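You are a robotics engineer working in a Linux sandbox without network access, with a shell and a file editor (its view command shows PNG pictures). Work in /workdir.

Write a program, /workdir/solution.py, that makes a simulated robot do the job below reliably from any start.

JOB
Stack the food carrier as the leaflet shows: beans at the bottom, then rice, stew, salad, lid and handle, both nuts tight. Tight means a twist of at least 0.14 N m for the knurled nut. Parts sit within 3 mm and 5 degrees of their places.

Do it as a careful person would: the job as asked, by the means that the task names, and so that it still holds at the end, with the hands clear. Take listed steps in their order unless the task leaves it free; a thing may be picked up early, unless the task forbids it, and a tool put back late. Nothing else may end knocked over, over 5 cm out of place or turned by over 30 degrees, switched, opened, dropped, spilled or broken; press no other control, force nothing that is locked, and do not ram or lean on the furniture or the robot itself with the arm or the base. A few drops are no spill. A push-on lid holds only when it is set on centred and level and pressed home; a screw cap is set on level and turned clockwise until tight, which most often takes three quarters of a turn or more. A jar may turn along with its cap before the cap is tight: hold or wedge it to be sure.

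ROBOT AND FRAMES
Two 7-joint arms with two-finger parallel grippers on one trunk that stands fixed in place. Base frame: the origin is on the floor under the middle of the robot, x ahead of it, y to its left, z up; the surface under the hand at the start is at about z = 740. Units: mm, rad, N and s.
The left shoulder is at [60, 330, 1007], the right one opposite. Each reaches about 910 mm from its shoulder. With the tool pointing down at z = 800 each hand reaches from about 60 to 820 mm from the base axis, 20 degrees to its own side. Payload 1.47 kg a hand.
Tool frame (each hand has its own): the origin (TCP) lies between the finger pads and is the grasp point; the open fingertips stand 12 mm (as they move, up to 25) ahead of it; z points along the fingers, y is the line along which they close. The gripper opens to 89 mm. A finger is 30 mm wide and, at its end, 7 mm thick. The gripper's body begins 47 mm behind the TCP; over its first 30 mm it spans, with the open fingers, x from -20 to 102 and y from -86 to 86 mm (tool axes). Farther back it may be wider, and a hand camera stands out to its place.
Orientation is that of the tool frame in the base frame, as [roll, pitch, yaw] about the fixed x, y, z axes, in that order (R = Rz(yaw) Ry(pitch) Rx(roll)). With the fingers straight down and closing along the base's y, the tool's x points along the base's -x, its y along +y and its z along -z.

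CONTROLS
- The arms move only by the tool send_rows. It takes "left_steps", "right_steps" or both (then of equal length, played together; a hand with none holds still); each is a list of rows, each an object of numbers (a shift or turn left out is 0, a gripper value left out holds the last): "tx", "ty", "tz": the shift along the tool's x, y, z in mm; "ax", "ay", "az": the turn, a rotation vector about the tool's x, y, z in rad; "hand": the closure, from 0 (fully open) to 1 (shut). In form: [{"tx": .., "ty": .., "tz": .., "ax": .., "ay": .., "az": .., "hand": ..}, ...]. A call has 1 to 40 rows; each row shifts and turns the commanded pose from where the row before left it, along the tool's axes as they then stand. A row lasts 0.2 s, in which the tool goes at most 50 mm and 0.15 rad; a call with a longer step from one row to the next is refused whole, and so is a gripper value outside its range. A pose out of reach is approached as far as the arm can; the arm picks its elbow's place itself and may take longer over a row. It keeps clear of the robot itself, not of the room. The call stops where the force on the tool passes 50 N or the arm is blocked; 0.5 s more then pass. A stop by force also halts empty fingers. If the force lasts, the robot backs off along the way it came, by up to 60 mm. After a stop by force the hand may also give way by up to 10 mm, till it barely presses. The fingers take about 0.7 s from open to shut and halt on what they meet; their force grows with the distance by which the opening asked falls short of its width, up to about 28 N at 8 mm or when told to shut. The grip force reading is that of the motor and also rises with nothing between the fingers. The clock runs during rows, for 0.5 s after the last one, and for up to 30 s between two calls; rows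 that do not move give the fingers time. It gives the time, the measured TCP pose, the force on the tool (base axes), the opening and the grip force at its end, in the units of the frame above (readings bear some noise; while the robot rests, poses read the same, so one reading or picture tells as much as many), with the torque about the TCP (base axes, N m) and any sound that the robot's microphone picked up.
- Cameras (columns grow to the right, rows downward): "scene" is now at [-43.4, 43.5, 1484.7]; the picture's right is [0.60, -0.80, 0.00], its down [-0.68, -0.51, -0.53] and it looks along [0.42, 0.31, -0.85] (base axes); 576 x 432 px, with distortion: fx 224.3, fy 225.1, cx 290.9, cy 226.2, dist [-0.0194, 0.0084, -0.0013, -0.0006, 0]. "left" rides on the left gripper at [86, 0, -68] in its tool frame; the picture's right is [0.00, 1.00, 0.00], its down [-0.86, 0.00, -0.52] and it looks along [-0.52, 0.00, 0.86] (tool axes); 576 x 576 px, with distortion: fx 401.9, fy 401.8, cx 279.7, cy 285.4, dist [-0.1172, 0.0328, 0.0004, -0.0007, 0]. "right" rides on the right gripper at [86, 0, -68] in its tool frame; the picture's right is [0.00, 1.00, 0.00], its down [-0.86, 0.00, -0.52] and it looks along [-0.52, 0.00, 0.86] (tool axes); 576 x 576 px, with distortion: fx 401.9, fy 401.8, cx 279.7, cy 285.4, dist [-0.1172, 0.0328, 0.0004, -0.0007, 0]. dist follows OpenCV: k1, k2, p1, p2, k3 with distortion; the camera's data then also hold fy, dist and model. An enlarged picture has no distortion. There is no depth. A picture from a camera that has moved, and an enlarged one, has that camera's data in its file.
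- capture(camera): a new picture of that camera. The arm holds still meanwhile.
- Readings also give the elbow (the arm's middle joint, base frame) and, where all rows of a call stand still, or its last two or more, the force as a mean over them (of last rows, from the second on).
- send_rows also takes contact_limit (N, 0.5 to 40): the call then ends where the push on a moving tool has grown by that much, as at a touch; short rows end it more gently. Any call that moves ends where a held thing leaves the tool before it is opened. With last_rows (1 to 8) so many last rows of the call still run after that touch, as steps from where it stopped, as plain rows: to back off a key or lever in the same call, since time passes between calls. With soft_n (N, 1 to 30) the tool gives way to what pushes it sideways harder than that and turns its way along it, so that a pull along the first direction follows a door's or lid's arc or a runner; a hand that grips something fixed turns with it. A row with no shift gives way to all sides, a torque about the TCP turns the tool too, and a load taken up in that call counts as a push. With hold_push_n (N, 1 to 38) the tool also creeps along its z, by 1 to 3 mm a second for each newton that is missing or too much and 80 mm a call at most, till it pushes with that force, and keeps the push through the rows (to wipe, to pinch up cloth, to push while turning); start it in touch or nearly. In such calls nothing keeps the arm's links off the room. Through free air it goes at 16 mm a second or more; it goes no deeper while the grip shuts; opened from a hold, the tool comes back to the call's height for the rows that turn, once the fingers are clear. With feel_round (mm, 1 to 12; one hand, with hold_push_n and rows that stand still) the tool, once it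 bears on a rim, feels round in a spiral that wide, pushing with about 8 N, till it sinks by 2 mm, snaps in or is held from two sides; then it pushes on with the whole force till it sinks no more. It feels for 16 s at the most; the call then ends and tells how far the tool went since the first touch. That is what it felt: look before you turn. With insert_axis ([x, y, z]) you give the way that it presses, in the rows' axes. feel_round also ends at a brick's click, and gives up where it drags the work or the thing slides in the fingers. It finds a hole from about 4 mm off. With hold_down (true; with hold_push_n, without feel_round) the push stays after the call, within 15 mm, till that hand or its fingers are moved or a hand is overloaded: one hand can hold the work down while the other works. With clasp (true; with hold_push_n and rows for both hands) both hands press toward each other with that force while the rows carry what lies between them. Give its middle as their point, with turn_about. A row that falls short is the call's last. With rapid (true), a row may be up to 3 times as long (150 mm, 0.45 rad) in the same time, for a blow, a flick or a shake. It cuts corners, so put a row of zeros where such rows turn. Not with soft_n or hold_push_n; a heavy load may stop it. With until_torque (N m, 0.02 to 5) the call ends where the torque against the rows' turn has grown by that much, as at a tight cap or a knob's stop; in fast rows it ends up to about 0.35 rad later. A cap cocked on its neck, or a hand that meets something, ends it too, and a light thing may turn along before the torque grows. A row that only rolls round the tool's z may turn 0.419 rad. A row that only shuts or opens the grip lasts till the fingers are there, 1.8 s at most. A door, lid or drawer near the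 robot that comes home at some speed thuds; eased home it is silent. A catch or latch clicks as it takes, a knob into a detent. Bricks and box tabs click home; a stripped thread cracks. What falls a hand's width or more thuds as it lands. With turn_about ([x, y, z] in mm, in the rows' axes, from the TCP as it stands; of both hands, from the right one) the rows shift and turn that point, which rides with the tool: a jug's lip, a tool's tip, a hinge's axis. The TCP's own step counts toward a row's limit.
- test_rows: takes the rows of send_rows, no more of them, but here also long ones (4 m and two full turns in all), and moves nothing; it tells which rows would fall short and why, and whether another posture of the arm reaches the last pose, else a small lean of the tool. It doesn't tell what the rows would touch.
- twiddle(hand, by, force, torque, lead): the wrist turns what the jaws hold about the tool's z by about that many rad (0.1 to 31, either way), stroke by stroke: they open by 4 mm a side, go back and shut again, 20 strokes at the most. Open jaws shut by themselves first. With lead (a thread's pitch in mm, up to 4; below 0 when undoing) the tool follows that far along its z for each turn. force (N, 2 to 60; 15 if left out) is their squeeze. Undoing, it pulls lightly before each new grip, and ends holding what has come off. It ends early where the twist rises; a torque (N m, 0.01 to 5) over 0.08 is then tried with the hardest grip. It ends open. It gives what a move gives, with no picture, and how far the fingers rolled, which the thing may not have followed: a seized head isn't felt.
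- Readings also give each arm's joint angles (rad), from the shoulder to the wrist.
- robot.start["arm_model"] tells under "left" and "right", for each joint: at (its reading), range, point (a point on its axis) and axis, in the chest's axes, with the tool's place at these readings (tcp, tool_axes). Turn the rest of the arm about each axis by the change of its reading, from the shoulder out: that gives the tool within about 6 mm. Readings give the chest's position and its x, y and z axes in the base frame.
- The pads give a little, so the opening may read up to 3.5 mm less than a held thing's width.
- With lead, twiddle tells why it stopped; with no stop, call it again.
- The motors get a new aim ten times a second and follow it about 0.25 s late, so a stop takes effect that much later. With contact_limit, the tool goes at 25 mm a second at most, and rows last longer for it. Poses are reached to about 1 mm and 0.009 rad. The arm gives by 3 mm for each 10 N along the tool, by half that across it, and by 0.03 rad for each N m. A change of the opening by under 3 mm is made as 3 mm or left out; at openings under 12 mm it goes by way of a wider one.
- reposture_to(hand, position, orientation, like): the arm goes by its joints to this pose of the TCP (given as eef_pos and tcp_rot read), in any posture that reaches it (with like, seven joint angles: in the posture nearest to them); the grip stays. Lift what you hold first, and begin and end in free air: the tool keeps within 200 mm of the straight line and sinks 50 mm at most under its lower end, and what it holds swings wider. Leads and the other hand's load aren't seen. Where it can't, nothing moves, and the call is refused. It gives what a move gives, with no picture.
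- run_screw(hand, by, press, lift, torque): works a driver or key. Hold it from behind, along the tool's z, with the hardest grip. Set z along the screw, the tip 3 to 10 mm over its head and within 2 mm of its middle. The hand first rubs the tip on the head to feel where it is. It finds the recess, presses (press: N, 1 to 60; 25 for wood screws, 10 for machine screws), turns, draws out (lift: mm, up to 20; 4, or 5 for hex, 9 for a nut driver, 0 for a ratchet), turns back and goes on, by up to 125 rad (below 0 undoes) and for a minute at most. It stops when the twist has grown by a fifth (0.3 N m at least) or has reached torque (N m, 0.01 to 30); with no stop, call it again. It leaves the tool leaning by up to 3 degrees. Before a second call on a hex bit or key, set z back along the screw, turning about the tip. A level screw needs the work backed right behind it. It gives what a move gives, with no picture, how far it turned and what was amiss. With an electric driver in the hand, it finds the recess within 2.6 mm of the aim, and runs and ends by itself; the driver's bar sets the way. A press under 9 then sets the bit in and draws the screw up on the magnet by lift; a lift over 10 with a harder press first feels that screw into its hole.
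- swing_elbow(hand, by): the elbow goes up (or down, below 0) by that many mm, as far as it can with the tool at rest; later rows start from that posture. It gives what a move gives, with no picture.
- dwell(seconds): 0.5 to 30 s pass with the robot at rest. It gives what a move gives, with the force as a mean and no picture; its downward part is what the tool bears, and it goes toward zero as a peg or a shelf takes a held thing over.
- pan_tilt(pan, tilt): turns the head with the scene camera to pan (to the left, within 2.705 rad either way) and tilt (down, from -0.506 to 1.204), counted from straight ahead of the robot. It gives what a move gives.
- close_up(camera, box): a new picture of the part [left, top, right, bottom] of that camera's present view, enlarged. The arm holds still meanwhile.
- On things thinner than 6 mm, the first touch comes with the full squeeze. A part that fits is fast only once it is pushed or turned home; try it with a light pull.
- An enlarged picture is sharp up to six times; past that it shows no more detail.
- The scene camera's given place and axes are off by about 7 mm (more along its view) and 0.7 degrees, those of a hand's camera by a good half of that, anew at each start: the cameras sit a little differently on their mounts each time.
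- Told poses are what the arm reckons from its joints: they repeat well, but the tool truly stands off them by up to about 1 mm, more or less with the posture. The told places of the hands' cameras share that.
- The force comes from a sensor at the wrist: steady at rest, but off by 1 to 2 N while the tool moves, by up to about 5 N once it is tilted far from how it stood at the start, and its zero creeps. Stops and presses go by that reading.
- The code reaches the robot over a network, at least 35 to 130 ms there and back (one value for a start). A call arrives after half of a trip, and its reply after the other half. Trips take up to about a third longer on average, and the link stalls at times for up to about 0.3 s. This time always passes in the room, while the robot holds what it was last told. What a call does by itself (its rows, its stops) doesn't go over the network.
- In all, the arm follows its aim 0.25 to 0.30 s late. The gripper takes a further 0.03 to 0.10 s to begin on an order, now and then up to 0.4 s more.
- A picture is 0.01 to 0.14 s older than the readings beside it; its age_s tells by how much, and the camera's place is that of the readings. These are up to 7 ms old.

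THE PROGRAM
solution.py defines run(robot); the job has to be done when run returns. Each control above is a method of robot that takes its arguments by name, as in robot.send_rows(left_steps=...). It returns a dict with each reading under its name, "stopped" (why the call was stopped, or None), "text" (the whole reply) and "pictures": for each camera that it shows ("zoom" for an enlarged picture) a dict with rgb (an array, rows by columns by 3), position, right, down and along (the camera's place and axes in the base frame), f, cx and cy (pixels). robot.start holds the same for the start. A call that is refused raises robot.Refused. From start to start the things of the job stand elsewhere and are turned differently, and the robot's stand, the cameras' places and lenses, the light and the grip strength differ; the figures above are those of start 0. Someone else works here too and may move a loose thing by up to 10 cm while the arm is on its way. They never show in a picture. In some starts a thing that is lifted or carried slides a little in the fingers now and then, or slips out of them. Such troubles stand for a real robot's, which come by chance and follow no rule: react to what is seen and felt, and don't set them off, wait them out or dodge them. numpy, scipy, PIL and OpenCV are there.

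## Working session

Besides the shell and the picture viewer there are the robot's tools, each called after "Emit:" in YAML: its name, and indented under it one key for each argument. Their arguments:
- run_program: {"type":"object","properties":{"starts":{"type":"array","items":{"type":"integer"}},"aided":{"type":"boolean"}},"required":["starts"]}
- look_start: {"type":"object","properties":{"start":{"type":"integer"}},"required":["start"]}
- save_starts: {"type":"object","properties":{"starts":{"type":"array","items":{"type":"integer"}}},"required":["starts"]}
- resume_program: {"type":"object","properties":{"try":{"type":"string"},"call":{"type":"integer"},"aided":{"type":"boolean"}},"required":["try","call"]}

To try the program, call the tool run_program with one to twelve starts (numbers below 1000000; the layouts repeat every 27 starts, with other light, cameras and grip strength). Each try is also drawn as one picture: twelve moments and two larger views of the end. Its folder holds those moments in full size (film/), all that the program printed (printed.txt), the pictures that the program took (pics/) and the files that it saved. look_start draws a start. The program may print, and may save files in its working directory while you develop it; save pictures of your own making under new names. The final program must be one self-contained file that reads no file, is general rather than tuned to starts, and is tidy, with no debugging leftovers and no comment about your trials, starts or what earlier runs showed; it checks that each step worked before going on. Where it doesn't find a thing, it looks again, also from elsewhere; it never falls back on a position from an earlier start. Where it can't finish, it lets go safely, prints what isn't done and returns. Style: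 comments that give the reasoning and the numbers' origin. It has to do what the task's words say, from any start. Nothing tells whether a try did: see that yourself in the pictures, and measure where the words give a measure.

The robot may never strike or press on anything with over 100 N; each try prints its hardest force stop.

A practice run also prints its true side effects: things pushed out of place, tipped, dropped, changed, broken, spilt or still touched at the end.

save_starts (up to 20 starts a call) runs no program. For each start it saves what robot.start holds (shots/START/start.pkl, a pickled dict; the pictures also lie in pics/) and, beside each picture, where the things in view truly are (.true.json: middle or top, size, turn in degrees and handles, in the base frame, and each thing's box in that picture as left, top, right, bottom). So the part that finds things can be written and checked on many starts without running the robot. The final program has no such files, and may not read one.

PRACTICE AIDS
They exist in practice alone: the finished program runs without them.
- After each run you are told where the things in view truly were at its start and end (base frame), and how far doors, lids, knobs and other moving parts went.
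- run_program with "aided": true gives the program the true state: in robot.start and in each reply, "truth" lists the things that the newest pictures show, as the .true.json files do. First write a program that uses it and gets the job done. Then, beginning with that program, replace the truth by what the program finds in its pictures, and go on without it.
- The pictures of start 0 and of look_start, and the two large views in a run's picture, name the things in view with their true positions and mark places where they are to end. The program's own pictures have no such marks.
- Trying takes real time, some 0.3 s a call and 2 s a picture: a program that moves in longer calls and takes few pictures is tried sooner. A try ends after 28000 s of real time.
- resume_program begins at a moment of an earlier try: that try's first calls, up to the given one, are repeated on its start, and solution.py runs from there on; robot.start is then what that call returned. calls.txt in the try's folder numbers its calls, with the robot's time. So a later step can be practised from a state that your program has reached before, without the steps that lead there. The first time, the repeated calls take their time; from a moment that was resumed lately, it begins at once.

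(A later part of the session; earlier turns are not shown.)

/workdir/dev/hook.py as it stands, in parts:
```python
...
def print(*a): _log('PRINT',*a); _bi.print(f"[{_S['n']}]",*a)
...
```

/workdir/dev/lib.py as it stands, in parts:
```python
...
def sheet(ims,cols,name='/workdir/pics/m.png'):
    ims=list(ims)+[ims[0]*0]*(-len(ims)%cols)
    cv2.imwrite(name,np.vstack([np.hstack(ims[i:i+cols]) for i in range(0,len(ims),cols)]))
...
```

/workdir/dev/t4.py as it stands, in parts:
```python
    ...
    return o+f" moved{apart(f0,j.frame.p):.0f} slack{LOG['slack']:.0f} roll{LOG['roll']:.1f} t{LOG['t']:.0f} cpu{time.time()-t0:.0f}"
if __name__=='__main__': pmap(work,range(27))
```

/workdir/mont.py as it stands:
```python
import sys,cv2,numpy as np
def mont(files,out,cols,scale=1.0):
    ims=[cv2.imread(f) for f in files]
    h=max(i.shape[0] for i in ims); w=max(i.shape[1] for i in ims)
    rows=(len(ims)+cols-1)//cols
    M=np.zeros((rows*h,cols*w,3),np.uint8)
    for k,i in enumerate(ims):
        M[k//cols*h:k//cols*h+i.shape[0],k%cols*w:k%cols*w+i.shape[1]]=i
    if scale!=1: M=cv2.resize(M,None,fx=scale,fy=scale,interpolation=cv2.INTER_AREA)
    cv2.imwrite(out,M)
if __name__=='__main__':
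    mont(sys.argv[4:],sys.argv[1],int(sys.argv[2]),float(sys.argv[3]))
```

```bash
cd /workdir && cat dev/hook.py dev/e6.py dev/lib.py dev/sum.py dev/crop.py; ls runs | tail -30
```

```text
# ======== DEV HOOK (not in the final file)
import pickle as _pk, sys as _sys, time as _time, traceback as _tb, builtins as _bi
np.set_printoptions(suppress=True,precision=2,linewidth=200)
_LOG=open('log.txt','w',buffering=1); _S=dict(n=0,clock=0,truth={},job=None,ov=0)
def _log(*a): _bi.print(f"[{_S['n']:3d} {_S['clock']:5.0f}]",*a,file=_LOG)
def print(*a): _log('PRINT',*a); _bi.print(f"[{_S['n']}]",*a)
_NM={'black bean pan':'beans','white rice pan':'rice','red stew pan':'stew','green salad pan':'salad','carrier frame':'frame','carrier lid':'lid','carrying handle':'handle','knurled nut':'nut'}
class _Spy:
    def __init__(s,r): s._r=r; s.start=r.start; s.Refused=r.Refused
    def __getattr__(s,k):
        f=getattr(s._r,k)
        def g(**a):
            o=f(**a); _S['n']+=1; _S['clock']=o.get('clock',_S['clock'])
            if k in('capture','close_up'):
                if 'truth' in o: _log('   truth',' '.join(f"{_NM[t['name']]}({t['centre'][0]:.0f},{t['centre'][1]:.0f},{t['foot_top_z'][0]:.0f},y{t['yaw']:.0f},t{t['tilt']:.0f})" for t in o['truth'] if t['name'] in _NM))
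            else:
                rows=a.get('left_steps',[]); e={x:y for x,y in a.items() if 'steps' not in x}
                _log(k,len(rows),e or '',o['left_eef_pos'],'J7',o['left_joint angles'][6],'F',o['left_force'],'M',o['left_moment'],'w',o['left_grip_width'],(o['stopped'] or '').replace('stopped in ','').replace(' (left hand)','').replace('the force on the tool changed by as much as was asked','TOUCH').replace('the commanded pose now lies on the row\'s line, as far along as the tool got',''))
            return o
        return g
_fit=fit
def fit(views,outline,guess,spread):
    r=_fit(views,outline,guess,spread); fr=_sys._getframe(1)
    if fr.f_code.co_name=='best_fit': fr=fr.f_back
    who=fr.f_code.co_name
    if who not in('guesses','find','calibrate') and (who!='refresh' or r.quality<.6 or length(r.pose.p-guess.p)>2):
        nm=fr.f_locals.get('name',''); d=r.pose.p-guess.p
        _log(f'   fit {who} {nm} q{r.quality:.2f} s{r.seen:.2f} at',r.pose.p.round(1),f'yaw{np.degrees(r.pose.yaw):.1f} tilt{np.degrees(r.pose.tilt):.1f} d',d.round(1),np.degrees(turn_vector(r.pose.R@guess.R.T)).round(1),f"ov{_S['ov']}")
        if (who!='refresh' or r.quality<.6) and (who!='see_load' or _S.get('lastov')!=_S['n'] or r.quality>.7):
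            _S['lastov']=_S['n']
            ims=[]
            for v in views:
                im=np.ascontiguousarray(v.rgb[...,::-1].astype(np.uint8)); px=v.project(r.pose.place(outline(r.pose.local(v.camera.p))[:,0]))
                for (a,b),ok in zip(px,v.shows(px)):
                    if 0<=a<575 and 0<=b<575: im[int(round(b)),int(round(a))]=(0,255,255) if ok else (255,0,255)
                ims.append(im)
            cv2.imwrite(f"ov{_S['ov']}.jpg",np.hstack(ims),[1,92])
        _S['ov']+=1
    return r
def _trace(name):
    f=getattr(Job,name)
    def g(s,*a,**k):
        _S['job']=s; _log('>>',name,*[x for x in a if isinstance(x,(str,float,int))])
        if name=='assemble': _pk.dump(_state(s),open(f"state_{a[0].replace(' ','')}.pkl",'wb'))
        o=f(s,*a,**k)
        if name=='survey': _log('mount',s.arm.mount.error[:3],s.arm.mount.error[3:]*1000,{k:v.p[:2].round().tolist() for k,v in s.places.items()})
        if name in('inspect','assemble','screw'): _log('<<',name,o if not isinstance(o,Pose) else (o.p,o.tilt))
        if name=='inspect' and a[0] in s.stack: _log('   rel',s.stack[a[0]].p-SEATS[a[0]],np.degrees(s.stack[a[0]].tilt))
        return o
    setattr(Job,name,g)
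def _state(s):
    P=lambda d:{k:(v.p,v.R) for k,v in d.items()}; m=s.arm.mount.on_tool()
    return dict(n=_S['n'],places=P(s.places),stack=P(s.stack),err=s.arm.mount.error,told=(m.p,m.R),finder=s.finder.__dict__,ground=s.ground)
def _restore(robot,path):
    d=_pk.load(open(path,'rb')); st=dict(robot.start)
    if 'arm_model' not in st: st['arm_model']=_pk.load(open('/workdir/shots/0/start.pkl','rb'))['arm_model']
    st.update(robot.dwell(seconds=.5)); robot.start=st
    j=Job(robot); P=lambda d:{k:Pose(*v) for k,v in d.items()}
    j.places,j.stack,j.ground=P(d['places']),P(d['stack']),d['ground']; m=j.arm.mount; m.error,m.known,m.told=d['err'],True,[Pose(*d['told'])]*20
    j.finder=Finder.__new__(Finder); j.finder.__dict__.update(d['finder']); _S['n']=d['n']+1
    return j
for _n in ('survey','pick','carry','set_down','sight_rod','line_up','lower','inspect','screw','assemble','let_go','withdraw'):
    if hasattr(Job,_n): _trace(_n)
_run=run
def run(robot):
    try: _run(_Spy(robot))
    except Exception: _log(_tb.format_exc()); raise

# ---- experiments: rod close-ups, feel_round, twist curve
_Z=[]
def _zooms(j,tag,sides):
    a=j.arm; plain=a.robot.capture(camera='left')['pictures']['left']; v=View(plain,a.mount,a.pose,a.opening); zs=[]
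    for s in sides:
        c=v.project(j.frame.place([s*ROD_X,0,ROD_TOP-3]))
        if c.min()<30 or c.max()>546: continue
        c=np.clip(c,72,504).round()
        zs.append((s,a.robot.close_up(camera='left',box=[int(c[0]-72),int(c[1]-72),int(c[0]+72),int(c[1]+72)])['pictures']['zoom']))
    enc=lambda p:{**p,'rgb':cv2.imencode('.png',p['rgb'])[1]}
    _Z.append(dict(tag=tag,state=_state(j),plain=enc(plain),zooms=[(s,enc(z)) for s,z in zs],tool=(a.pose.p,a.pose.R),opening=a.opening,held=j.held,in_hand=(j.in_hand.p,j.in_hand.R)))
    _pk.dump(_Z,open('zooms.pkl','wb'))
_sr=Job.sight_rod
def _f(j,seat):
    _sr(j,seat); tool=j.frame@seat@j.in_hand.inverse()
    if j.held in('beans','salad','lid','handle','nut 1','nut 2'): _zooms(j,'rod '+j.held,[np.sign(seat.p[0] or tool.R[:,0]@j.frame.R[:,0])])
Job.sight_rod=_f
_in=Job.inspect
def _f(j,name):
    o=_in(j,name)
    if o and name in('stew','lid','handle'): _zooms(j,'inspect '+name,[1,-1])
    return o
Job.inspect=_f
_lo=Job.lower
def _f(j,seat,rest,stages):
    if j.held!='nut 1' or _S.get('felt'): return _lo(j,seat,rest,stages)
    _S['felt']=1; a=j.arm; ang=j.frame.p[0]*7
    a.go(a.aim.shifted(2.5*heading(ang)),3.); a.feel(a.aim.raised(-10),1.2,3.); p0=a.pose.p
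    o=a.robot.send_rows(left_steps=[{}]*2,hold_push_n=6,feel_round=4); a.read(o); a.aim,a.fixes=a.pose,1
    _log('FEEL',a.pose.p-p0,o['text'].split('clock')[0][:400]); j.look(); z=(a.pose@j.in_hand).p[2]-j.frame.p[2]; _log('FEEL z',z)
    if z>rest+2: a.go(a.aim.raised(4),4.); return _lo(j,seat,rest,stages)
Job.lower=_f
_lg=Job.let_go
def _f(j,name):
    if name=='nut 2' and name in j.stack:
        a=j.arm; a.rest(.5); z=a.moment[2]; a.look(); a.grip(0.); out=[]; j0=a.last_joint
        for k in range(14):
            a.follow([a.aim@Pose([0,0,0],turn_z(.02))]); out.append((round(j0-a.last_joint,3),round(z-a.moment[2],2)))
            if out[-1][1]>.38: break
        _log('TWIST',out); a.grip(29.6); a.look()
    _lg(j,name)
Job.let_go=_f
import sys,pickle,time,glob,os; sys.path.insert(0,'/workdir')
exec(''.join(open(f).read() for f in sorted(glob.glob('/workdir/src/p*.py'))))
np.set_printoptions(suppress=True,precision=2,linewidth=170)
NM={'black bean pan':'beans','white rice pan':'rice','red stew pan':'stew','green salad pan':'salad','carrier frame':'frame','carrier lid':'lid','carrying handle':'handle','knurled nut':'nut','food carrier leaflet':'leaflet'}
def tpose(t):
    n=NM[t['name']]; P=standing(t['centre'],np.radians(t['yaw'])+(np.pi/2 if n=='leaflet' else 0),t['foot_top_z'][0]); return P.shifted(-96.5*P.R[:,0]) if n=='leaflet' else P
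def survey(s,run='010'):
    d=pickle.load(open(f'/workdir/runs/{run}_start{s}/survey.pkl','rb')); m=Mount()
    V=[View(x['pic'],m,Pose(x['p'],x['R']),x['opening']) for x in d['shots']]
    return m,V,[t for t in d['truth'] if t['name'] in NM],d['shoulder']
def draw(view,items,scale=1):
    im=cv2.resize(view.rgb[...,::-1].astype(np.uint8),None,fx=scale,fy=scale,interpolation=cv2.INTER_CUBIC)
    for ol,pose in items:
        px=view.project(pose.place(ol(pose.local(view.camera.p))[:,0]))
        for (u,v),ok in zip(px,view.shows(px)):
            if abs(u)<2000 and abs(v)<2000: cv2.circle(im,(int((u+.5)*scale),int((v+.5)*scale)),1,(0,255,255) if ok else (255,0,255),-1)
    return im
def sheet(ims,cols,name='/workdir/pics/m.png'):
    ims=list(ims)+[ims[0]*0]*(-len(ims)%cols)
    cv2.imwrite(name,np.vstack([np.hstack(ims[i:i+cols]) for i in range(0,len(ims),cols)]))
def pmap(f,xs):
    from multiprocessing import Pool
    cv2.setNumThreads(1)
    with Pool(2) as p:
        for o in p.imap(f,xs): print(o)
import re,json
def looks(run):
    """[(call, picture dict, tool, opening, truth line, following log lines)] from a run's log and pics"""
    L=open(f'/workdir/runs/{run}/log.txt').read().split('\n'); pics=sorted(glob.glob(f'/workdir/runs/{run}/pics/*_left.png'))[1:]
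    calls=[int(l.split()[0]) for l in open(f'/workdir/runs/{run}/calls.txt') if 'capture' in l]
    out=[]; by={}
    for l in L:
        m=re.match(r'\[ *(\d+) ',l)
        if m: by.setdefault(int(m[1]),[]).append(l)
    for c,f in zip(calls,pics):
        w=[re.search(r' w ([\d.]+)',l) for k in range(c) for l in by.get(k,[])]; w=float([x for x in w if x][-1][1])
        out.append(dict(call=c,file=f,opening=w,lines=by.get(c,[])))
    m=[l for l in L if '] mount' in l][0]; v=re.findall(r'\[([-\d. e]+)\]',m)[1:3]
    err=np.r_[np.array(v[0].split(),float),np.array(v[1].split(),float)/1000]
    return out,err
_s=pickle.load(open('/workdir/shots/0/start.pkl','rb')); _p=_s['pictures']['left']
TOLD=Pose(_s['left_eef_pos'],Rotation.from_euler('xyz',_s['left_tcp_rot']).as_matrix()).inverse()@Pose(_p['position'],Rotation.from_matrix(np.array([_p['right'],_p['down'],_p['along']]).T).as_matrix())
def view_of(x,err):
    pic=json.load(open(x['file'][:-3]+'json')); pic['rgb']=cv2.imread(x['file'])[...,::-1].copy()
    m=Mount(); m.told=[TOLD]*20; m.error=err; m.known=True
    cam=Pose(pic['position'],Rotation.from_matrix(np.array([pic['right'],pic['down'],pic['along']]).T).as_matrix())
    return View(pic,m,cam@TOLD.inverse(),x['opening'])
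import sys,re,glob
for f in sorted(glob.glob(f'/workdir/runs/{sys.argv[1]}_start*/log.txt'),key=lambda f:int(f.split('start')[1].split('/')[0])):
    L=open(f).read().split('\n'); o=f.split('/')[3][9:]+':'; part=None; stage=None; D={}
    for l in L:
        m=re.search(r'>> (\w+) ?(.*)',l)
        if m:
            stage=m[1]
            if stage=='assemble': part=m[2]; D[part]=d=dict(touch=0,q=1,lu=0,st=0,tw=[],rel='',rq=1,pick=0)
            if stage=='pick': d['pick']+=1
        if not part: continue
        if stage=='lower' and 'TOUCH' in l: d['touch']+=1
        if stage=='line_up' and 'send_rows' in l: d['lu']+=1
        m=re.search(r'fit see_load.* q([\d.]+)',l)
        if m: d['last']=float(m[1]); d['best']=max(d.get('best',0),d['last'])
        elif 'best' in d and 'fit' not in l: d['q']=min(d['q'],d.pop('best'))
        m=re.search(r'fit sight_rod.* q([\d.]+)',l)
        if m: d['rq']=min(d['rq'],float(m[1]))
        if 'until_torque' in l:
            d['st']+=1
            if 'row' in l.split(' w ')[1]: d['tw'].append(re.search(r'M \[.*, (.*)\]',l)[1])
    for p,d in D.items(): o+=f" {p[:2]}{p[-1] if p[0]=='n' else ''}[p{d['pick']} l{d['lu']} t{d['touch']} q{d['q']:.2f} r{d['rq']:.2f}"+(f" s{d['st']} {' '.join(d['tw'])}" if d['st'] else '')+']'
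    print(o.replace('0.','.'))
import sys,cv2,numpy as np
# crop.py half scale files... : crops round the yellow marks of overlays
h=int(sys.argv[1]); sc=int(sys.argv[2]); out=[]
for f in sys.argv[3:]:
    im=cv2.imread(f); m=(im[...,1].astype(int)+im[...,2]-2*im[...,0].astype(int)>150)&(abs(im[...,1].astype(int)-im[...,2])<30); ys,xs=np.nonzero(m); cx,cy=int(np.median(xs)),int(np.median(ys))
    im=cv2.copyMakeBorder(im,h,h,h,h,0); out.append(cv2.resize(im[cy:cy+2*h,cx:cx+2*h],None,fx=sc,fy=sc,interpolation=cv2.INTER_CUBIC))
cv2.imwrite('/workdir/pics/m.png',np.hstack(out))
010_start5
010_start6
010_start7
010_start8
010_start9
011_start0
011_start13
011_start14
011_start2
011_start24
011_start8
012_start2
012_start24
013_start24
014_start0
014_start1
014_start13
014_start29
014_start41
014_start51
015_start29
015_start30
015_start31
015_start32
015_start33
015_start34
015_start38
015_start46
015_start50
015_start51
```

```bash
cd /workdir && cat > dev/z1.py <<'EOF'
from lib import *
def load(s):
    Z=pickle.load(open(f'/workdir/runs/015_start{s}/zooms.pkl','rb'))
    for z in Z:
        dec=lambda p:{**p,'rgb':cv2.imdecode(p['rgb'],1)}
        z['plain']=dec(z['plain']); z['zooms']=[(a,dec(p)) for a,p in z['zooms']]
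    return Z
if __name__=='__main__':
    ims=[]
    for s in sys.argv[1:]:
        for z in load(s):
            print(s,z['tag'],len(z['zooms']),[ (p['rgb'].shape,round(p['f'])) for _,p in z['zooms']])
            for a,p in z['zooms']:
                im=np.ascontiguousarray(p['rgb'][...,::-1]); h=im.shape[0]
                im=im[h//2-150:h//2+150,h//2-150:h//2+150].copy(); cv2.putText(im,f"{s} {z['tag']}",(3,14),0,.5,(0,255,255)); ims.append(im)
    sheet(ims,6)
EOF
cd dev && python z1.py 32 29
```

```text
32 rod beans 1 [((576, 576, 3), 1537)]
32 inspect stew 2 [((576, 576, 3), 1554), ((576, 576, 3), 1407)]
32 rod salad 1 [((576, 576, 3), 1535)]
32 rod lid 1 [((576, 576, 3), 1489)]
32 inspect lid 2 [((576, 576, 3), 1546), ((576, 576, 3), 1395)]
32 rod handle 1 [((576, 576, 3), 1494)]
32 rod handle 1 [((576, 576, 3), 1490)]
32 rod handle 1 [((576, 576, 3), 1493)]
32 rod handle 1 [((576, 576, 3), 1490)]
32 rod handle 1 [((576, 576, 3), 1489)]
32 rod handle 1 [((576, 576, 3), 1494)]
32 rod handle 1 [((576, 576, 3), 1490)]
32 rod handle 1 [((576, 576, 3), 1491)]
29 rod beans 1 [((576, 576, 3), 1536)]
29 inspect stew 2 [((576, 576, 3), 1411), ((576, 576, 3), 1545)]
29 rod salad 1 [((576, 576, 3), 1543)]
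29 rod salad 1 [((576, 576, 3), 1530)]
29 rod lid 1 [((576, 576, 3), 1488)]
29 inspect lid 1 [((576, 576, 3), 1551)]
29 rod handle 1 [((576, 576, 3), 1489)]
29 inspect handle 1 [((576, 576, 3), 1554)]
29 rod nut 1 1 [((576, 576, 3), 1534)]
29 rod nut 2 1 [((576, 576, 3), 1533)]
```

View /workdir/pics/m.png

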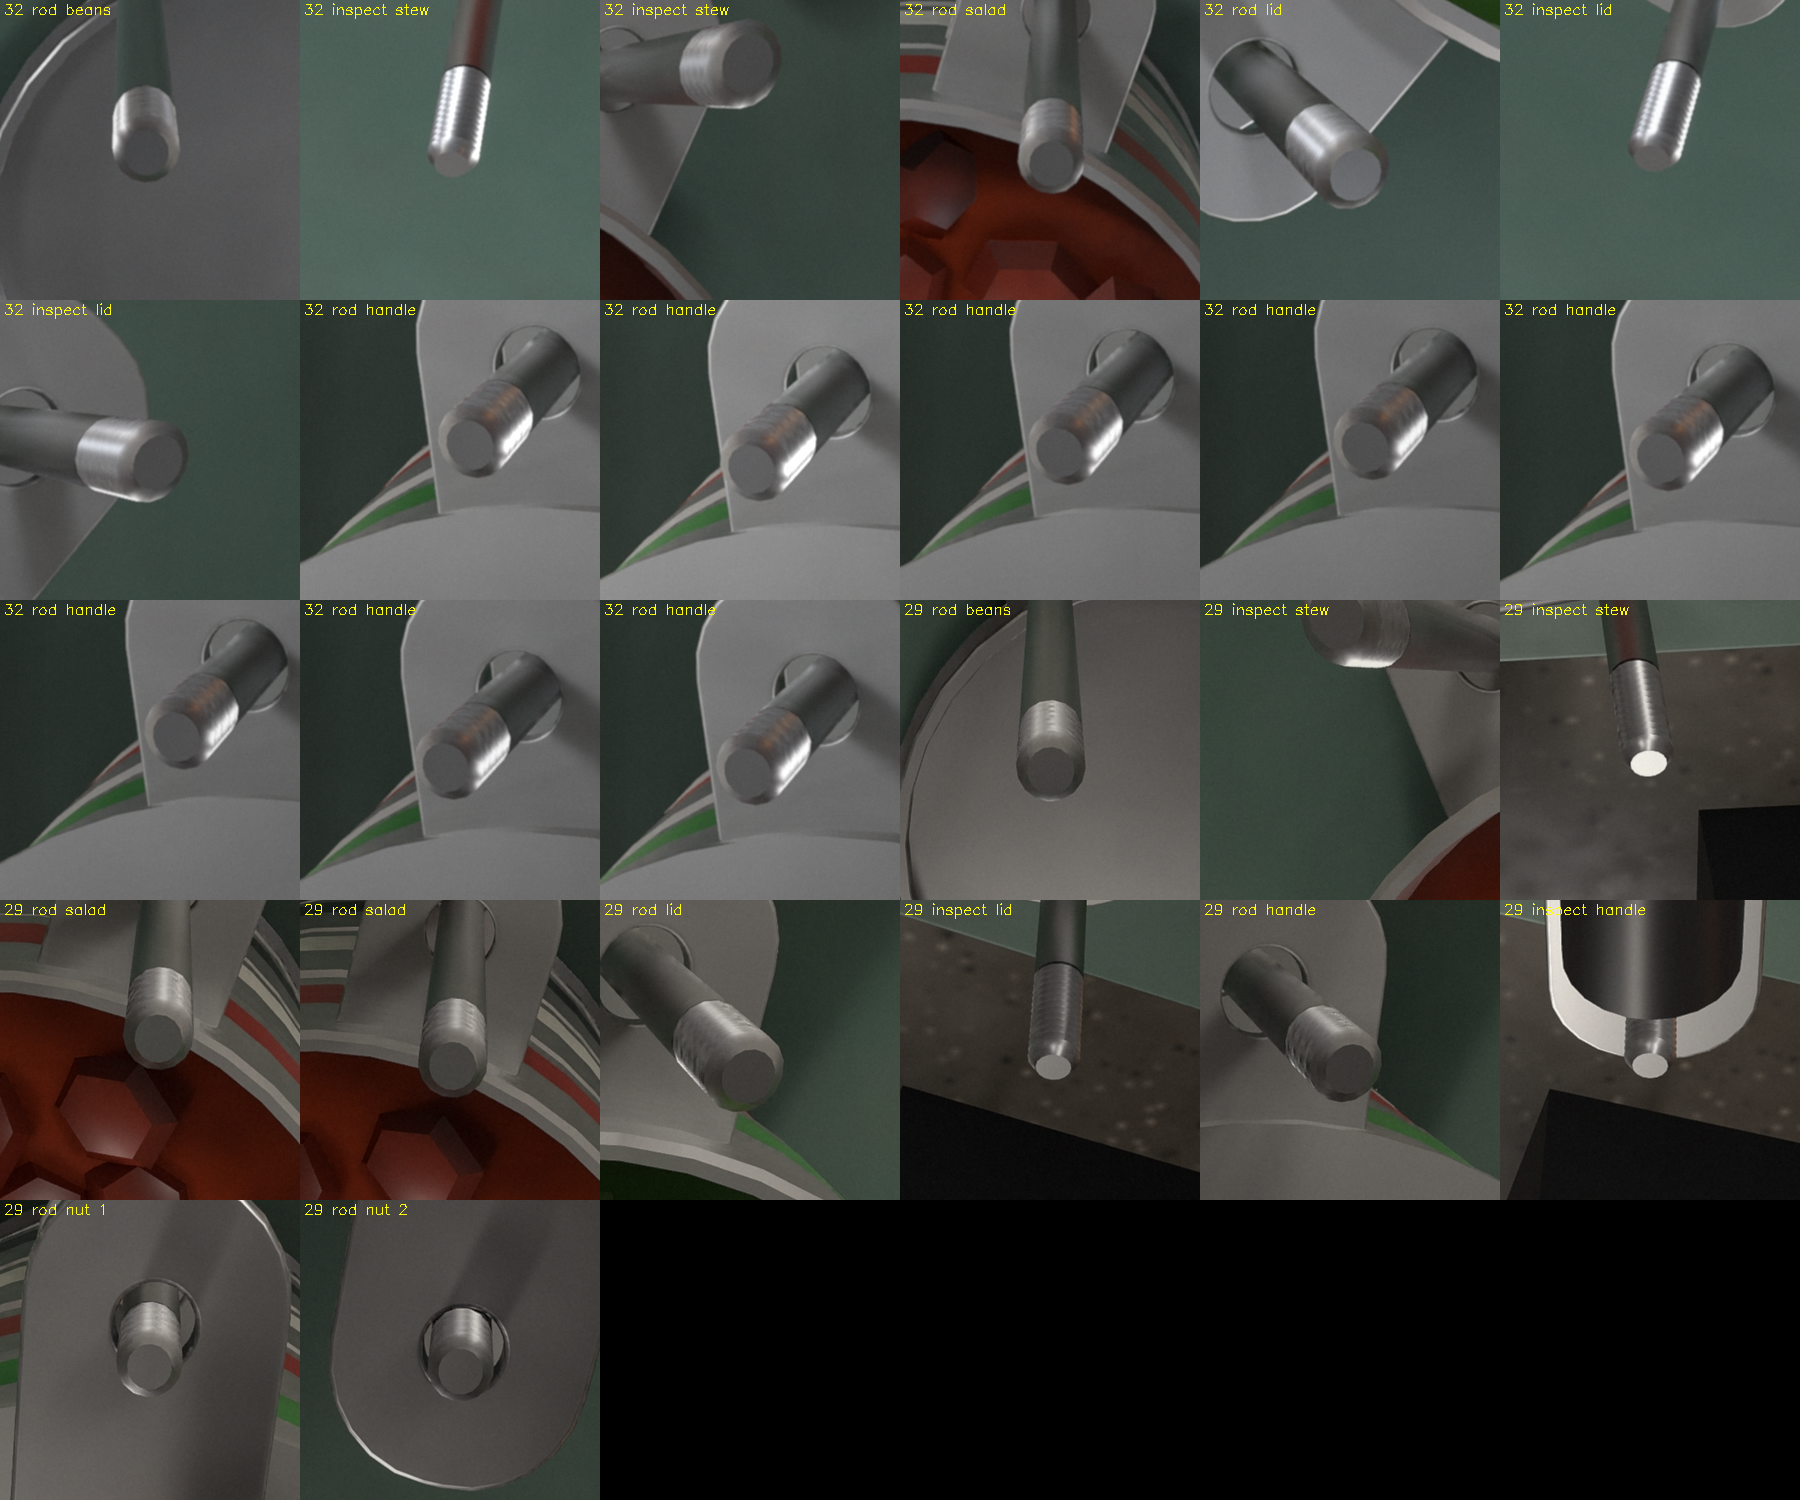

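```bash
cd /workdir && awk '/>> assemble lid/{f=1} f' runs/015_start32/log.txt | grep -v '^\[.*truth' | cut -c1-230 | sed -n '28,125p'
```

```text
[156   246] send_rows 1  [658.6, 562.9, 776.7] J7 -0.363 F [-0.4, -1.0, -0.5] M [0.15, -0.07, -0.01] w 41.6 
[156   246] >> carry
[157   247] send_rows 5  [658.5, 563.0, 792.7] J7 -0.367 F [-0.2, -0.8, -1.5] M [0.12, -0.04, 0.01] w 41.6 
[158   247]    fit see_load lid q0.82 s0.73 at [657.7 562.8 756.7] yaw-0.1 tilt0.1 d [-0.7 -0.1 -0.2] [0.  0.1 0. ] ov85
[159   249] send_rows 5  [656.5, 561.5, 791.9] J7 0.106 F [-0.5, -0.9, -1.5] M [0.13, -0.09, 0.0] w 41.6 
[160   249]    fit see_load lid q0.82 s0.73 at [655.9 560.7 756.1] yaw28.6 tilt0.1 d [-0. -0. -0.] [-0.  -0.1 -0. ] ov86
[161   252] send_rows 12  [656.4, 562.2, 996.0] J7 0.223 F [0.0, -0.8, -1.6] M [0.13, 0.0, 0.0] w 41.6 
[162   252]    fit see_load lid q0.81 s0.73 at [655.9 561.6 960. ] yaw28.6 tilt0.1 d [-0. -0.  0.] [0.  0.1 0. ] ov87
[162   252] >> sight_rod
[163   256] send_rows 15  [659.8, 512.0, 996.8] J7 -1.232 F [-0.4, -0.6, -1.2] M [0.09, -0.06, 0.01] w 41.6 
[164   256]    fit see_load lid q0.77 s0.73 at [659.6 512.3 960.8] yaw-62.9 tilt0.3 d [ 0. -0. -0.] [-0.1  0.2 -0. ] ov88
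[164   256]    fit see_load lid q0.78 s0.73 at [659.6 512.3 960.8] yaw-62.9 tilt0.4 d [ 0. -0. -0.] [-0.2  0.2 -0. ] ov89
[164   256]    fit see_load lid q0.79 s0.73 at [659.5 512.3 960.7] yaw-62.9 tilt0.4 d [ 0.  -0.   5.9] [-0.2  0.2 -0. ] ov90
[164   256]    fit see_load lid q0.79 s0.73 at [659.5 512.3 960.7] yaw-62.9 tilt0.4 d [-0.   0.  11.9] [-0.2  0.3 -0. ] ov91
[164   256]    fit see_load lid q0.79 s0.73 at [659.6 512.3 960.8] yaw-62.9 tilt0.4 d [ 0.  -0.1 -6. ] [-0.2  0.2 -0. ] ov92
[164   256]    fit see_load lid q0.77 s0.73 at [659.6 512.3 960.8] yaw-62.8 tilt0.4 d [-1.4  1.3 -0. ] [ 3.6  4.4 -0. ] ov93
[164   256]    fit see_load lid q0.78 s0.73 at [659.6 512.3 960.8] yaw-62.9 tilt0.4 d [-1.5  1.3  5.9] [ 3.6  4.5 -0. ] ov94
[164   256]    fit see_load lid q0.28 s0.78 at [660.5 511.7 952.6] yaw-63.0 tilt7.0 d [-0.6  0.7  3.7] [-1.  -0.9 -0. ] ov95
[164   256]    fit see_load lid q0.77 s0.73 at [659.6 512.3 960.9] yaw-62.9 tilt0.4 d [-1.4  1.3 -6. ] [ 3.5  4.4 -0. ] ov96
[164   256]    fit see_load lid q0.79 s0.73 at [659.6 512.3 960.7] yaw-62.9 tilt0.4 d [ 1.5 -1.3 -0.3] [-3.9 -4.   0. ] ov97
[164   256]    fit see_load lid q0.78 s0.73 at [659.5 512.3 960.7] yaw-62.9 tilt0.4 d [ 1.5 -1.3  5.7] [-3.9 -4.   0. ] ov98
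[164   256]    fit see_load lid q0.73 s0.74 at [659.5 512.6 960.2] yaw-62.8 tilt0.6 d [ 1.5 -1.  11.2] [-3.4 -3.8  0. ] ov99
[164   256]    fit see_load lid q0.79 s0.73 at [659.6 512.3 960.8] yaw-62.9 tilt0.4 d [ 1.5 -1.4 -6.2] [-4. -4. -0.] ov100
[164   256]    fit sight_rod  q0.79 s1.00 at [700.2 376.6 740. ] yaw101.3 tilt0.0 d [ 1.1  0.5 -0. ] [0. 0. 0.] ov101
[166   256] >> line_up 178.0
[167   260] send_rows 12  [701.1, 376.5, 954.2] J7 -1.016 F [0.0, -1.1, -0.9] M [0.15, 0.0, 0.01] w 41.6 
[168   260]    fit see_load lid q0.81 s0.73 at [700.8 377.1 918.2] yaw-62.8 tilt0.1 d [ 0. -0. -0.] [ 0.  0. -0.] ov102
[168   260] >> lower 166.0
[169   263] send_rows 12 {'contact_limit': 6.0} [701.7, 376.1, 941.7] J7 -1.018 F [0.3, -1.2, 1.9] M [0.13, 0.17, 0.0] w 41.6 
[169   263] >> let_go lid
[170   264] send_rows 1  [701.7, 376.3, 939.6] J7 -1.019 F [-0.1, -0.7, -0.8] M [0.11, -0.01, 0.01] w 61.6 
[171   266] send_rows 4  [701.5, 376.9, 973.4] J7 -1.004 F [0.0, -1.0, -0.8] M [0.16, -0.02, 0.01] w 61.6 
[171   266] >> inspect lid
[172   267] send_rows 4  [681.5, 393.5, 1004.7] J7 -1.025 F [-0.4, -0.9, -0.9] M [0.14, -0.08, 0.0] w 61.6 
[173   268] send_rows 1  [681.6, 393.0, 1004.5] J7 -1.025 F [-0.4, -1.2, -0.7] M [0.18, -0.08, 0.0] w 88.3 
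[174   268]    fit inspect lid q0.95 s1.00 at [701.3 376.6 905.4] yaw101.3 tilt0.3 d [ 1.   0.1 -0.6] [0.1 0.3 0. ] ov103
[174   268]    fit inspect lid q0.78 s1.00 at [699.5 376.9 739.9] yaw101.6 tilt0.0 d [-0.7  0.3 -0.1] [0.  0.  0.3] ov104
[174   268] << inspect True
[174   268]    rel [-0.59 -1.66 -0.48] 0.3044697156457337
[177   268] << assemble True
[177   268] >> assemble handle
[177   268] >> pick handle
[178   272] send_rows 15  [530.2, 325.2, 988.7] J7 1.19 F [-0.4, -0.7, -0.5] M [0.11, -0.06, 0.0] w 36.5 
[180   274] send_rows 5  [529.7, 325.9, 826.3] J7 0.84 F [0.3, -1.1, -0.5] M [0.16, 0.02, 0.01] w 36.5 
[181   274]    fit pick handle q0.91 s1.00 at [529.4 325.7 740.1] yaw66.3 tilt0.0 d [0.1 0.2 0.1] [0.  0.  0.2] ov105
[182   275] send_rows 2  [529.4, 326.0, 817.2] J7 0.822 F [-0.2, -1.0, -0.3] M [0.15, -0.03, 0.01] w 36.5 
[183   277] send_rows 6 {'contact_limit': 4.0} [529.3, 325.7, 787.0] J7 0.764 F [-0.6, -1.0, -0.2] M [0.15, -0.1, -0.01] w 36.5 
[184   278] send_rows 1  [529.3, 325.6, 787.2] J7 0.764 F [-0.8, -0.8, -0.4] M [0.13, -0.13, 0.0] w 36.5 
[185   279] send_rows 1  [529.4, 325.5, 787.3] J7 0.766 F [-0.3, -0.6, -0.2] M [0.27, -0.15, -0.03] w 15.7 
[185   279] >> carry
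[186   281] send_rows 5  [529.5, 326.1, 803.4] J7 0.798 F [0.0, -0.9, -2.9] M [0.15, -0.01, 0.0] w 15.7 
[187   281]    fit see_load handle q0.85 s0.58 at [529.4 326.1 756.2] yaw66.2 tilt0.2 d [-0.1  0.1  0.2] [0.1 0.  0. ] ov106
[188   288] send_rows 30  [545.3, 336.1, 1006.0] J7 -1.435 F [-0.4, -0.8, -2.5] M [0.11, -0.06, 0.0] w 15.7 
[189   288]    fit see_load handle q0.92 s0.58 at [545.2 336.1 959.3] yaw-78.3 tilt0.1 d [-0.1  0.2  0.3] [-0.   0.1 -0. ] ov107
[189   288] >> sight_rod
[190   290] send_rows 9  [671.0, 361.2, 1006.1] J7 -1.696 F [-0.2, -0.9, -2.9] M [0.13, -0.04, 0.0] w 15.7 
[191   290]    fit see_load handle q0.88 s0.58 at [670.8 360.9 959.7] yaw-78.3 tilt0.1 d [-0.   0.   0.2] [-0. -0.  0.] ov108
[191   290]    fit sight_rod  q0.47 s1.00 at [700.5 378.4 739.9] yaw101.6 tilt0.0 d [1.  1.5 0. ] [0. 0. 0.] ov109
[193   290] >> line_up 210.0
[194   293] send_rows 7  [701.0, 378.6, 996.5] J7 -1.7 F [0.1, -0.7, -2.4] M [0.11, -0.01, 0.01] w 15.7 
[195   293]    fit see_load handle q0.79 s0.52 at [701.  378.9 949.6] yaw-78.2 tilt0.3 d [-0.1 -0.1  0.1] [-0.1  0.2  0.1] ov110
[195   293]    fit see_load handle q0.80 s0.57 at [701.  378.8 950. ] yaw-78.2 tilt0.4 d [-0.  -0.1  0.5] [ 0.4 -0.2  0.1] ov111
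[195   293]    fit see_load handle q0.82 s0.59 at [700.3 379.2 945.5] yaw-78.1 tilt0.9 d [-0.8  0.3  2. ] [-0.3  0.9  0.1] ov112
[196   294] send_rows 3  [700.4, 377.7, 999.9] J7 -1.705 F [0.0, -0.6, -2.5] M [0.09, 0.0, 0.0] w 15.7 
[197   294]    fit see_load handle q0.85 s0.59 at [700.3 378.2 949.5] yaw-78.6 tilt0.3 d [-0.   0.   0.1] [0. 0. 0.] ov113
[197   294] >> lower 189.0
[198   297] send_rows 20 {'contact_limit': 4.0} [701.0, 378.0, 992.8] J7 -1.712 F [0.0, -0.6, -0.5] M [0.15, -0.04, 0.0] w 15.7 row 10: TOUCH; 
[199   297]    fit see_load handle q0.88 s0.57 at [701.1 378.4 942.4] yaw-78.6 tilt0.4 d [0.  0.  0.1] [ 0.  0. -0.] ov114
[200   298] send_rows 2  [700.1, 378.2, 996.5] J7 -1.702 F [-0.3, -0.7, -2.4] M [0.11, -0.05, 0.01] w 15.7 
[201   298]    fit see_load handle q0.85 s0.58 at [700.4 378.8 946.4] yaw-78.1 tilt0.1 d [ 0. -0.  0.] [ 0.  0. -0.] ov115
[202   299] send_rows 2  [700.3, 378.0, 995.9] J7 -1.702 F [-0.2, -0.7, -2.6] M [0.11, -0.03, 0.0] w 15.7 
[203   301] send_rows 16 {'contact_limit': 4.0} [700.2, 378.7, 993.4] J7 -1.703 F [-0.5, -0.8, -2.1] M [0.07, -0.09, 0.01] w 15.7 row 6: TOUCH; 
[204   301]    fit see_load handle q0.84 s0.59 at [700.4 379.2 942.9] yaw-78.2 tilt0.1 d [-0. -0.  0.] [ 0.  0. -0.] ov116
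[205   302] send_rows 2  [700.3, 378.6, 996.8] J7 -1.7 F [-0.2, -0.7, -2.7] M [0.1, -0.05, 0.0] w 15.7 
[206   302]    fit see_load handle q0.81 s0.59 at [700.5 379.3 946.3] yaw-78.2 tilt0.2 d [ 0. -0.  0.] [ 0.  -0.1 -0. ] ov117
[207   304] send_rows 2  [700.8, 377.7, 995.9] J7 -1.698 F [-0.2, -0.6, -2.6] M [0.09, -0.04, 0.0] w 15.7 
[208   306] send_rows 16 {'contact_limit': 4.0} [700.7, 376.7, 987.0] J7 -1.702 F [-1.0, -0.4, -2.3] M [0.05, -0.02, -0.03] w 15.7 row 9: TOUCH; 
[209   306]    fit see_load handle q0.76 s0.59 at [700.4 377.4 936.5] yaw-78.4 tilt0.6 d [-0.2 -0.   0.1] [-0.   0.3 -0.1] ov118
[209   306]    fit see_load handle q0.74 s0.61 at [700.3 377.4 936.5] yaw-78.4 tilt2.2 d [-0.3 -0.   0.1] [-0.5  1.8 -0.1] ov119
[209   306]    fit see_load handle q0.79 s0.59 at [700.8 377.9 931.9] yaw-78.4 tilt0.5 d [0.2 0.4 1.5] [-0.1 -0.7 -0.1] ov120
[209   306]    fit see_load handle q0.78 s0.61 at [700.9 377.8 930.3] yaw-78.4 tilt1.2 d [0.2 0.2 5.9] [-1.2 -0.7 -0.1] ov121
[209   306]    fit see_load handle q0.79 s0.58 at [700.5 377.4 938.3] yaw-78.5 tilt1.8 d [ 0.   0.  -4.1] [ 1.5  0.5 -0.2] ov122
[209   306]    fit see_load handle q0.79 s0.61 at [700.1 377.  934.3] yaw-78.2 tilt3.6 d [-1.1  2.9 -2.2] [2.4 2.7 0. ] ov123
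[209   306]    fit see_load handle q0.74 s0.61 at [701.1 376.1 929.5] yaw-78.3 tilt3.9 d [-0.3  2.  -1. ] [1.7 0.3 0.1] ov124
[209   306]    fit see_load handle q0.74 s0.63 at [701.5 375.9 927.6] yaw-78.7 tilt5.3 d [0.1 1.8 3.1] [ 0.5 -0.8 -0.2] ov125
[209   306]    fit see_load handle q0.80 s0.58 at [700.3 377.3 936.2] yaw-78.3 tilt1.2 d [-0.8  3.2 -6.3] [4.4 1.3 0. ] ov126
[209   306]    fit see_load handle q0.78 s0.52 at [700.5 377.4 938.2] yaw-78.5 tilt2.7 d [ 0.6 -3.4  1.6] [-3.1 -0.6 -0.2] ov127
[209   306]    fit see_load handle q0.73 s0.59 at [700.7 378.1 934.2] yaw-78.3 tilt2.6 d [ 0.8 -2.8  3.5] [-3.1 -1.2 -0.1] ov128
[209   306]    fit see_load handle q0.78 s0.53 at [700.8 378.1 932.4] yaw-78.4 tilt1.4 d [ 0.8 -2.8  7.8] [-4.3 -1.4 -0.2] ov129
[209   306]    fit see_load handle q0.87 s0.56 at [700.9 376.8 943.1] yaw-78.3 tilt3.7 d [ 1.1 -3.9  0.4] [-2.  -1.1 -0.1] ov130
[210   308] send_rows 2  [700.4, 376.6, 990.5] J7 -1.702 F [-1.1, -1.0, -2.6] M [0.09, 0.01, 0.0] w 15.7 
[211   308]    fit see_load handle q0.85 s0.55 at [700.7 377.  947. ] yaw-78.3 tilt3.8 d [-0.   0.1  0.1] [-0.1  0.  -0. ] ov131
[212   309] send_rows 4  [700.9, 380.6, 994.7] J7 -1.723 F [-2.4, -2.8, -2.1] M [0.03, 0.01, 0.16] w 15.7 
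[213   311] send_rows 20 {'contact_limit': 4.0} [700.5, 381.1, 988.5] J7 -1.728 F [-0.6, -1.9, -2.9] M [0.03, -0.06, 0.04] w 15.7 row 7: TOUCH; 
[214   311]    fit see_load handle q0.88 s0.50 at [701.4 378.3 945.1] yaw-78.3 tilt0.3 d [-0.   0.1  0. ] [-0.1 -0.1  0. ] ov132
[215   312] send_rows 2  [700.8, 381.4, 992.5] J7 -1.724 F [-0.7, -2.6, -2.7] M [0.0, 0.01, 0.07] w 15.7 
[216   312]    fit see_load handle q0.87 s0.55 at [701.2 378.6 949.2] yaw-78.3 tilt0.5 d [-0.  -0.   0.1] [-0.2  0.   0. ] ov133
[217   314] send_rows 2  [699.7, 380.7, 991.8] J7 -1.724 F [0.0, -2.4, -1.9] M [-0.01, -0.08, 0.01] w 15.7 
```

```bash
cd /workdir && python mont.py pics/m.png 3 1 runs/015_start32/ov{108,110,112,114,118,130}.jpg; awk '/>> assemble handle/{f=1} f' runs/015_start32/log.txt | grep -E 'PRINT|inspect|>> (pick|set_down|let_go)|truth' | cut -c1-250 | grep -v truth | head -60
```

```text
[177   268] >> pick handle
[245   338] PRINT handle: the handle sticks 15 mm over its seat
[245   338] >> set_down
[248   354] >> let_go handle
[252   360] >> pick handle
[284   395] >> let_go handle
[286   398] >> inspect handle
[289   400]    fit inspect handle q0.86 s0.92 at [698.7 377.  925.7] yaw100.5 tilt1.4 d [-0.5 -0.6 -3.2] [ 1.2  0.8 -0.2] ov159
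[289   400] << inspect False
[289   400] >> pick handle
[319   433] >> let_go handle
[321   435] >> inspect handle
[324   438]    fit inspect handle q0.87 s0.92 at [698.9 378.5 925.6] yaw100.3 tilt1.6 d [-1.2 -0.9 -3.4] [ 1.4  0.9 -0.3] ov171
[324   438] << inspect False
[324   438] >> pick handle
[384   496] >> let_go handle
[386   499] >> inspect handle
[389   501]    fit inspect handle q0.81 s0.89 at [699.  377.3 925.2] yaw100.4 tilt0.5 d [-1.6 -2.7 -3.7] [ 0.2  0.5 -0.2] ov195
[389   501] << inspect False
[389   501] >> pick handle
[416   530] >> let_go handle
[418   534] >> inspect handle
[421   536]    fit inspect handle q0.88 s0.92 at [699.  377.8 925.7] yaw100.3 tilt2.1 d [-0.9 -1.1 -3.2] [ 1.9  0.9 -0.3] ov220
[421   536] << inspect False
[421   536] >> pick handle
[487   605] PRINT handle: the handle sticks 3 mm over its seat
[487   605] >> set_down
[490   621] >> let_go handle
[494   627] >> pick handle
[516   654] >> let_go handle
[518   657] >> inspect handle
[521   660]    fit inspect handle q0.83 s0.89 at [700.5 376.8 925.4] yaw100.4 tilt1.2 d [ 0.8 -1.6 -3.6] [0.9 0.8 0.1] ov321
[521   660] << inspect False
[521   660] >> pick handle
[543   686] >> let_go handle
[545   688] >> inspect handle
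[548   691]    fit inspect handle q0.87 s0.93 at [699.5 380.  925.1] yaw100.0 tilt0.8 d [-0.1  2.1 -3.8] [ 0.4  0.7 -0.3] ov331
[548   691] << inspect False
[549   694] PRINT Not in place: handle, nut 1, nut 2
```

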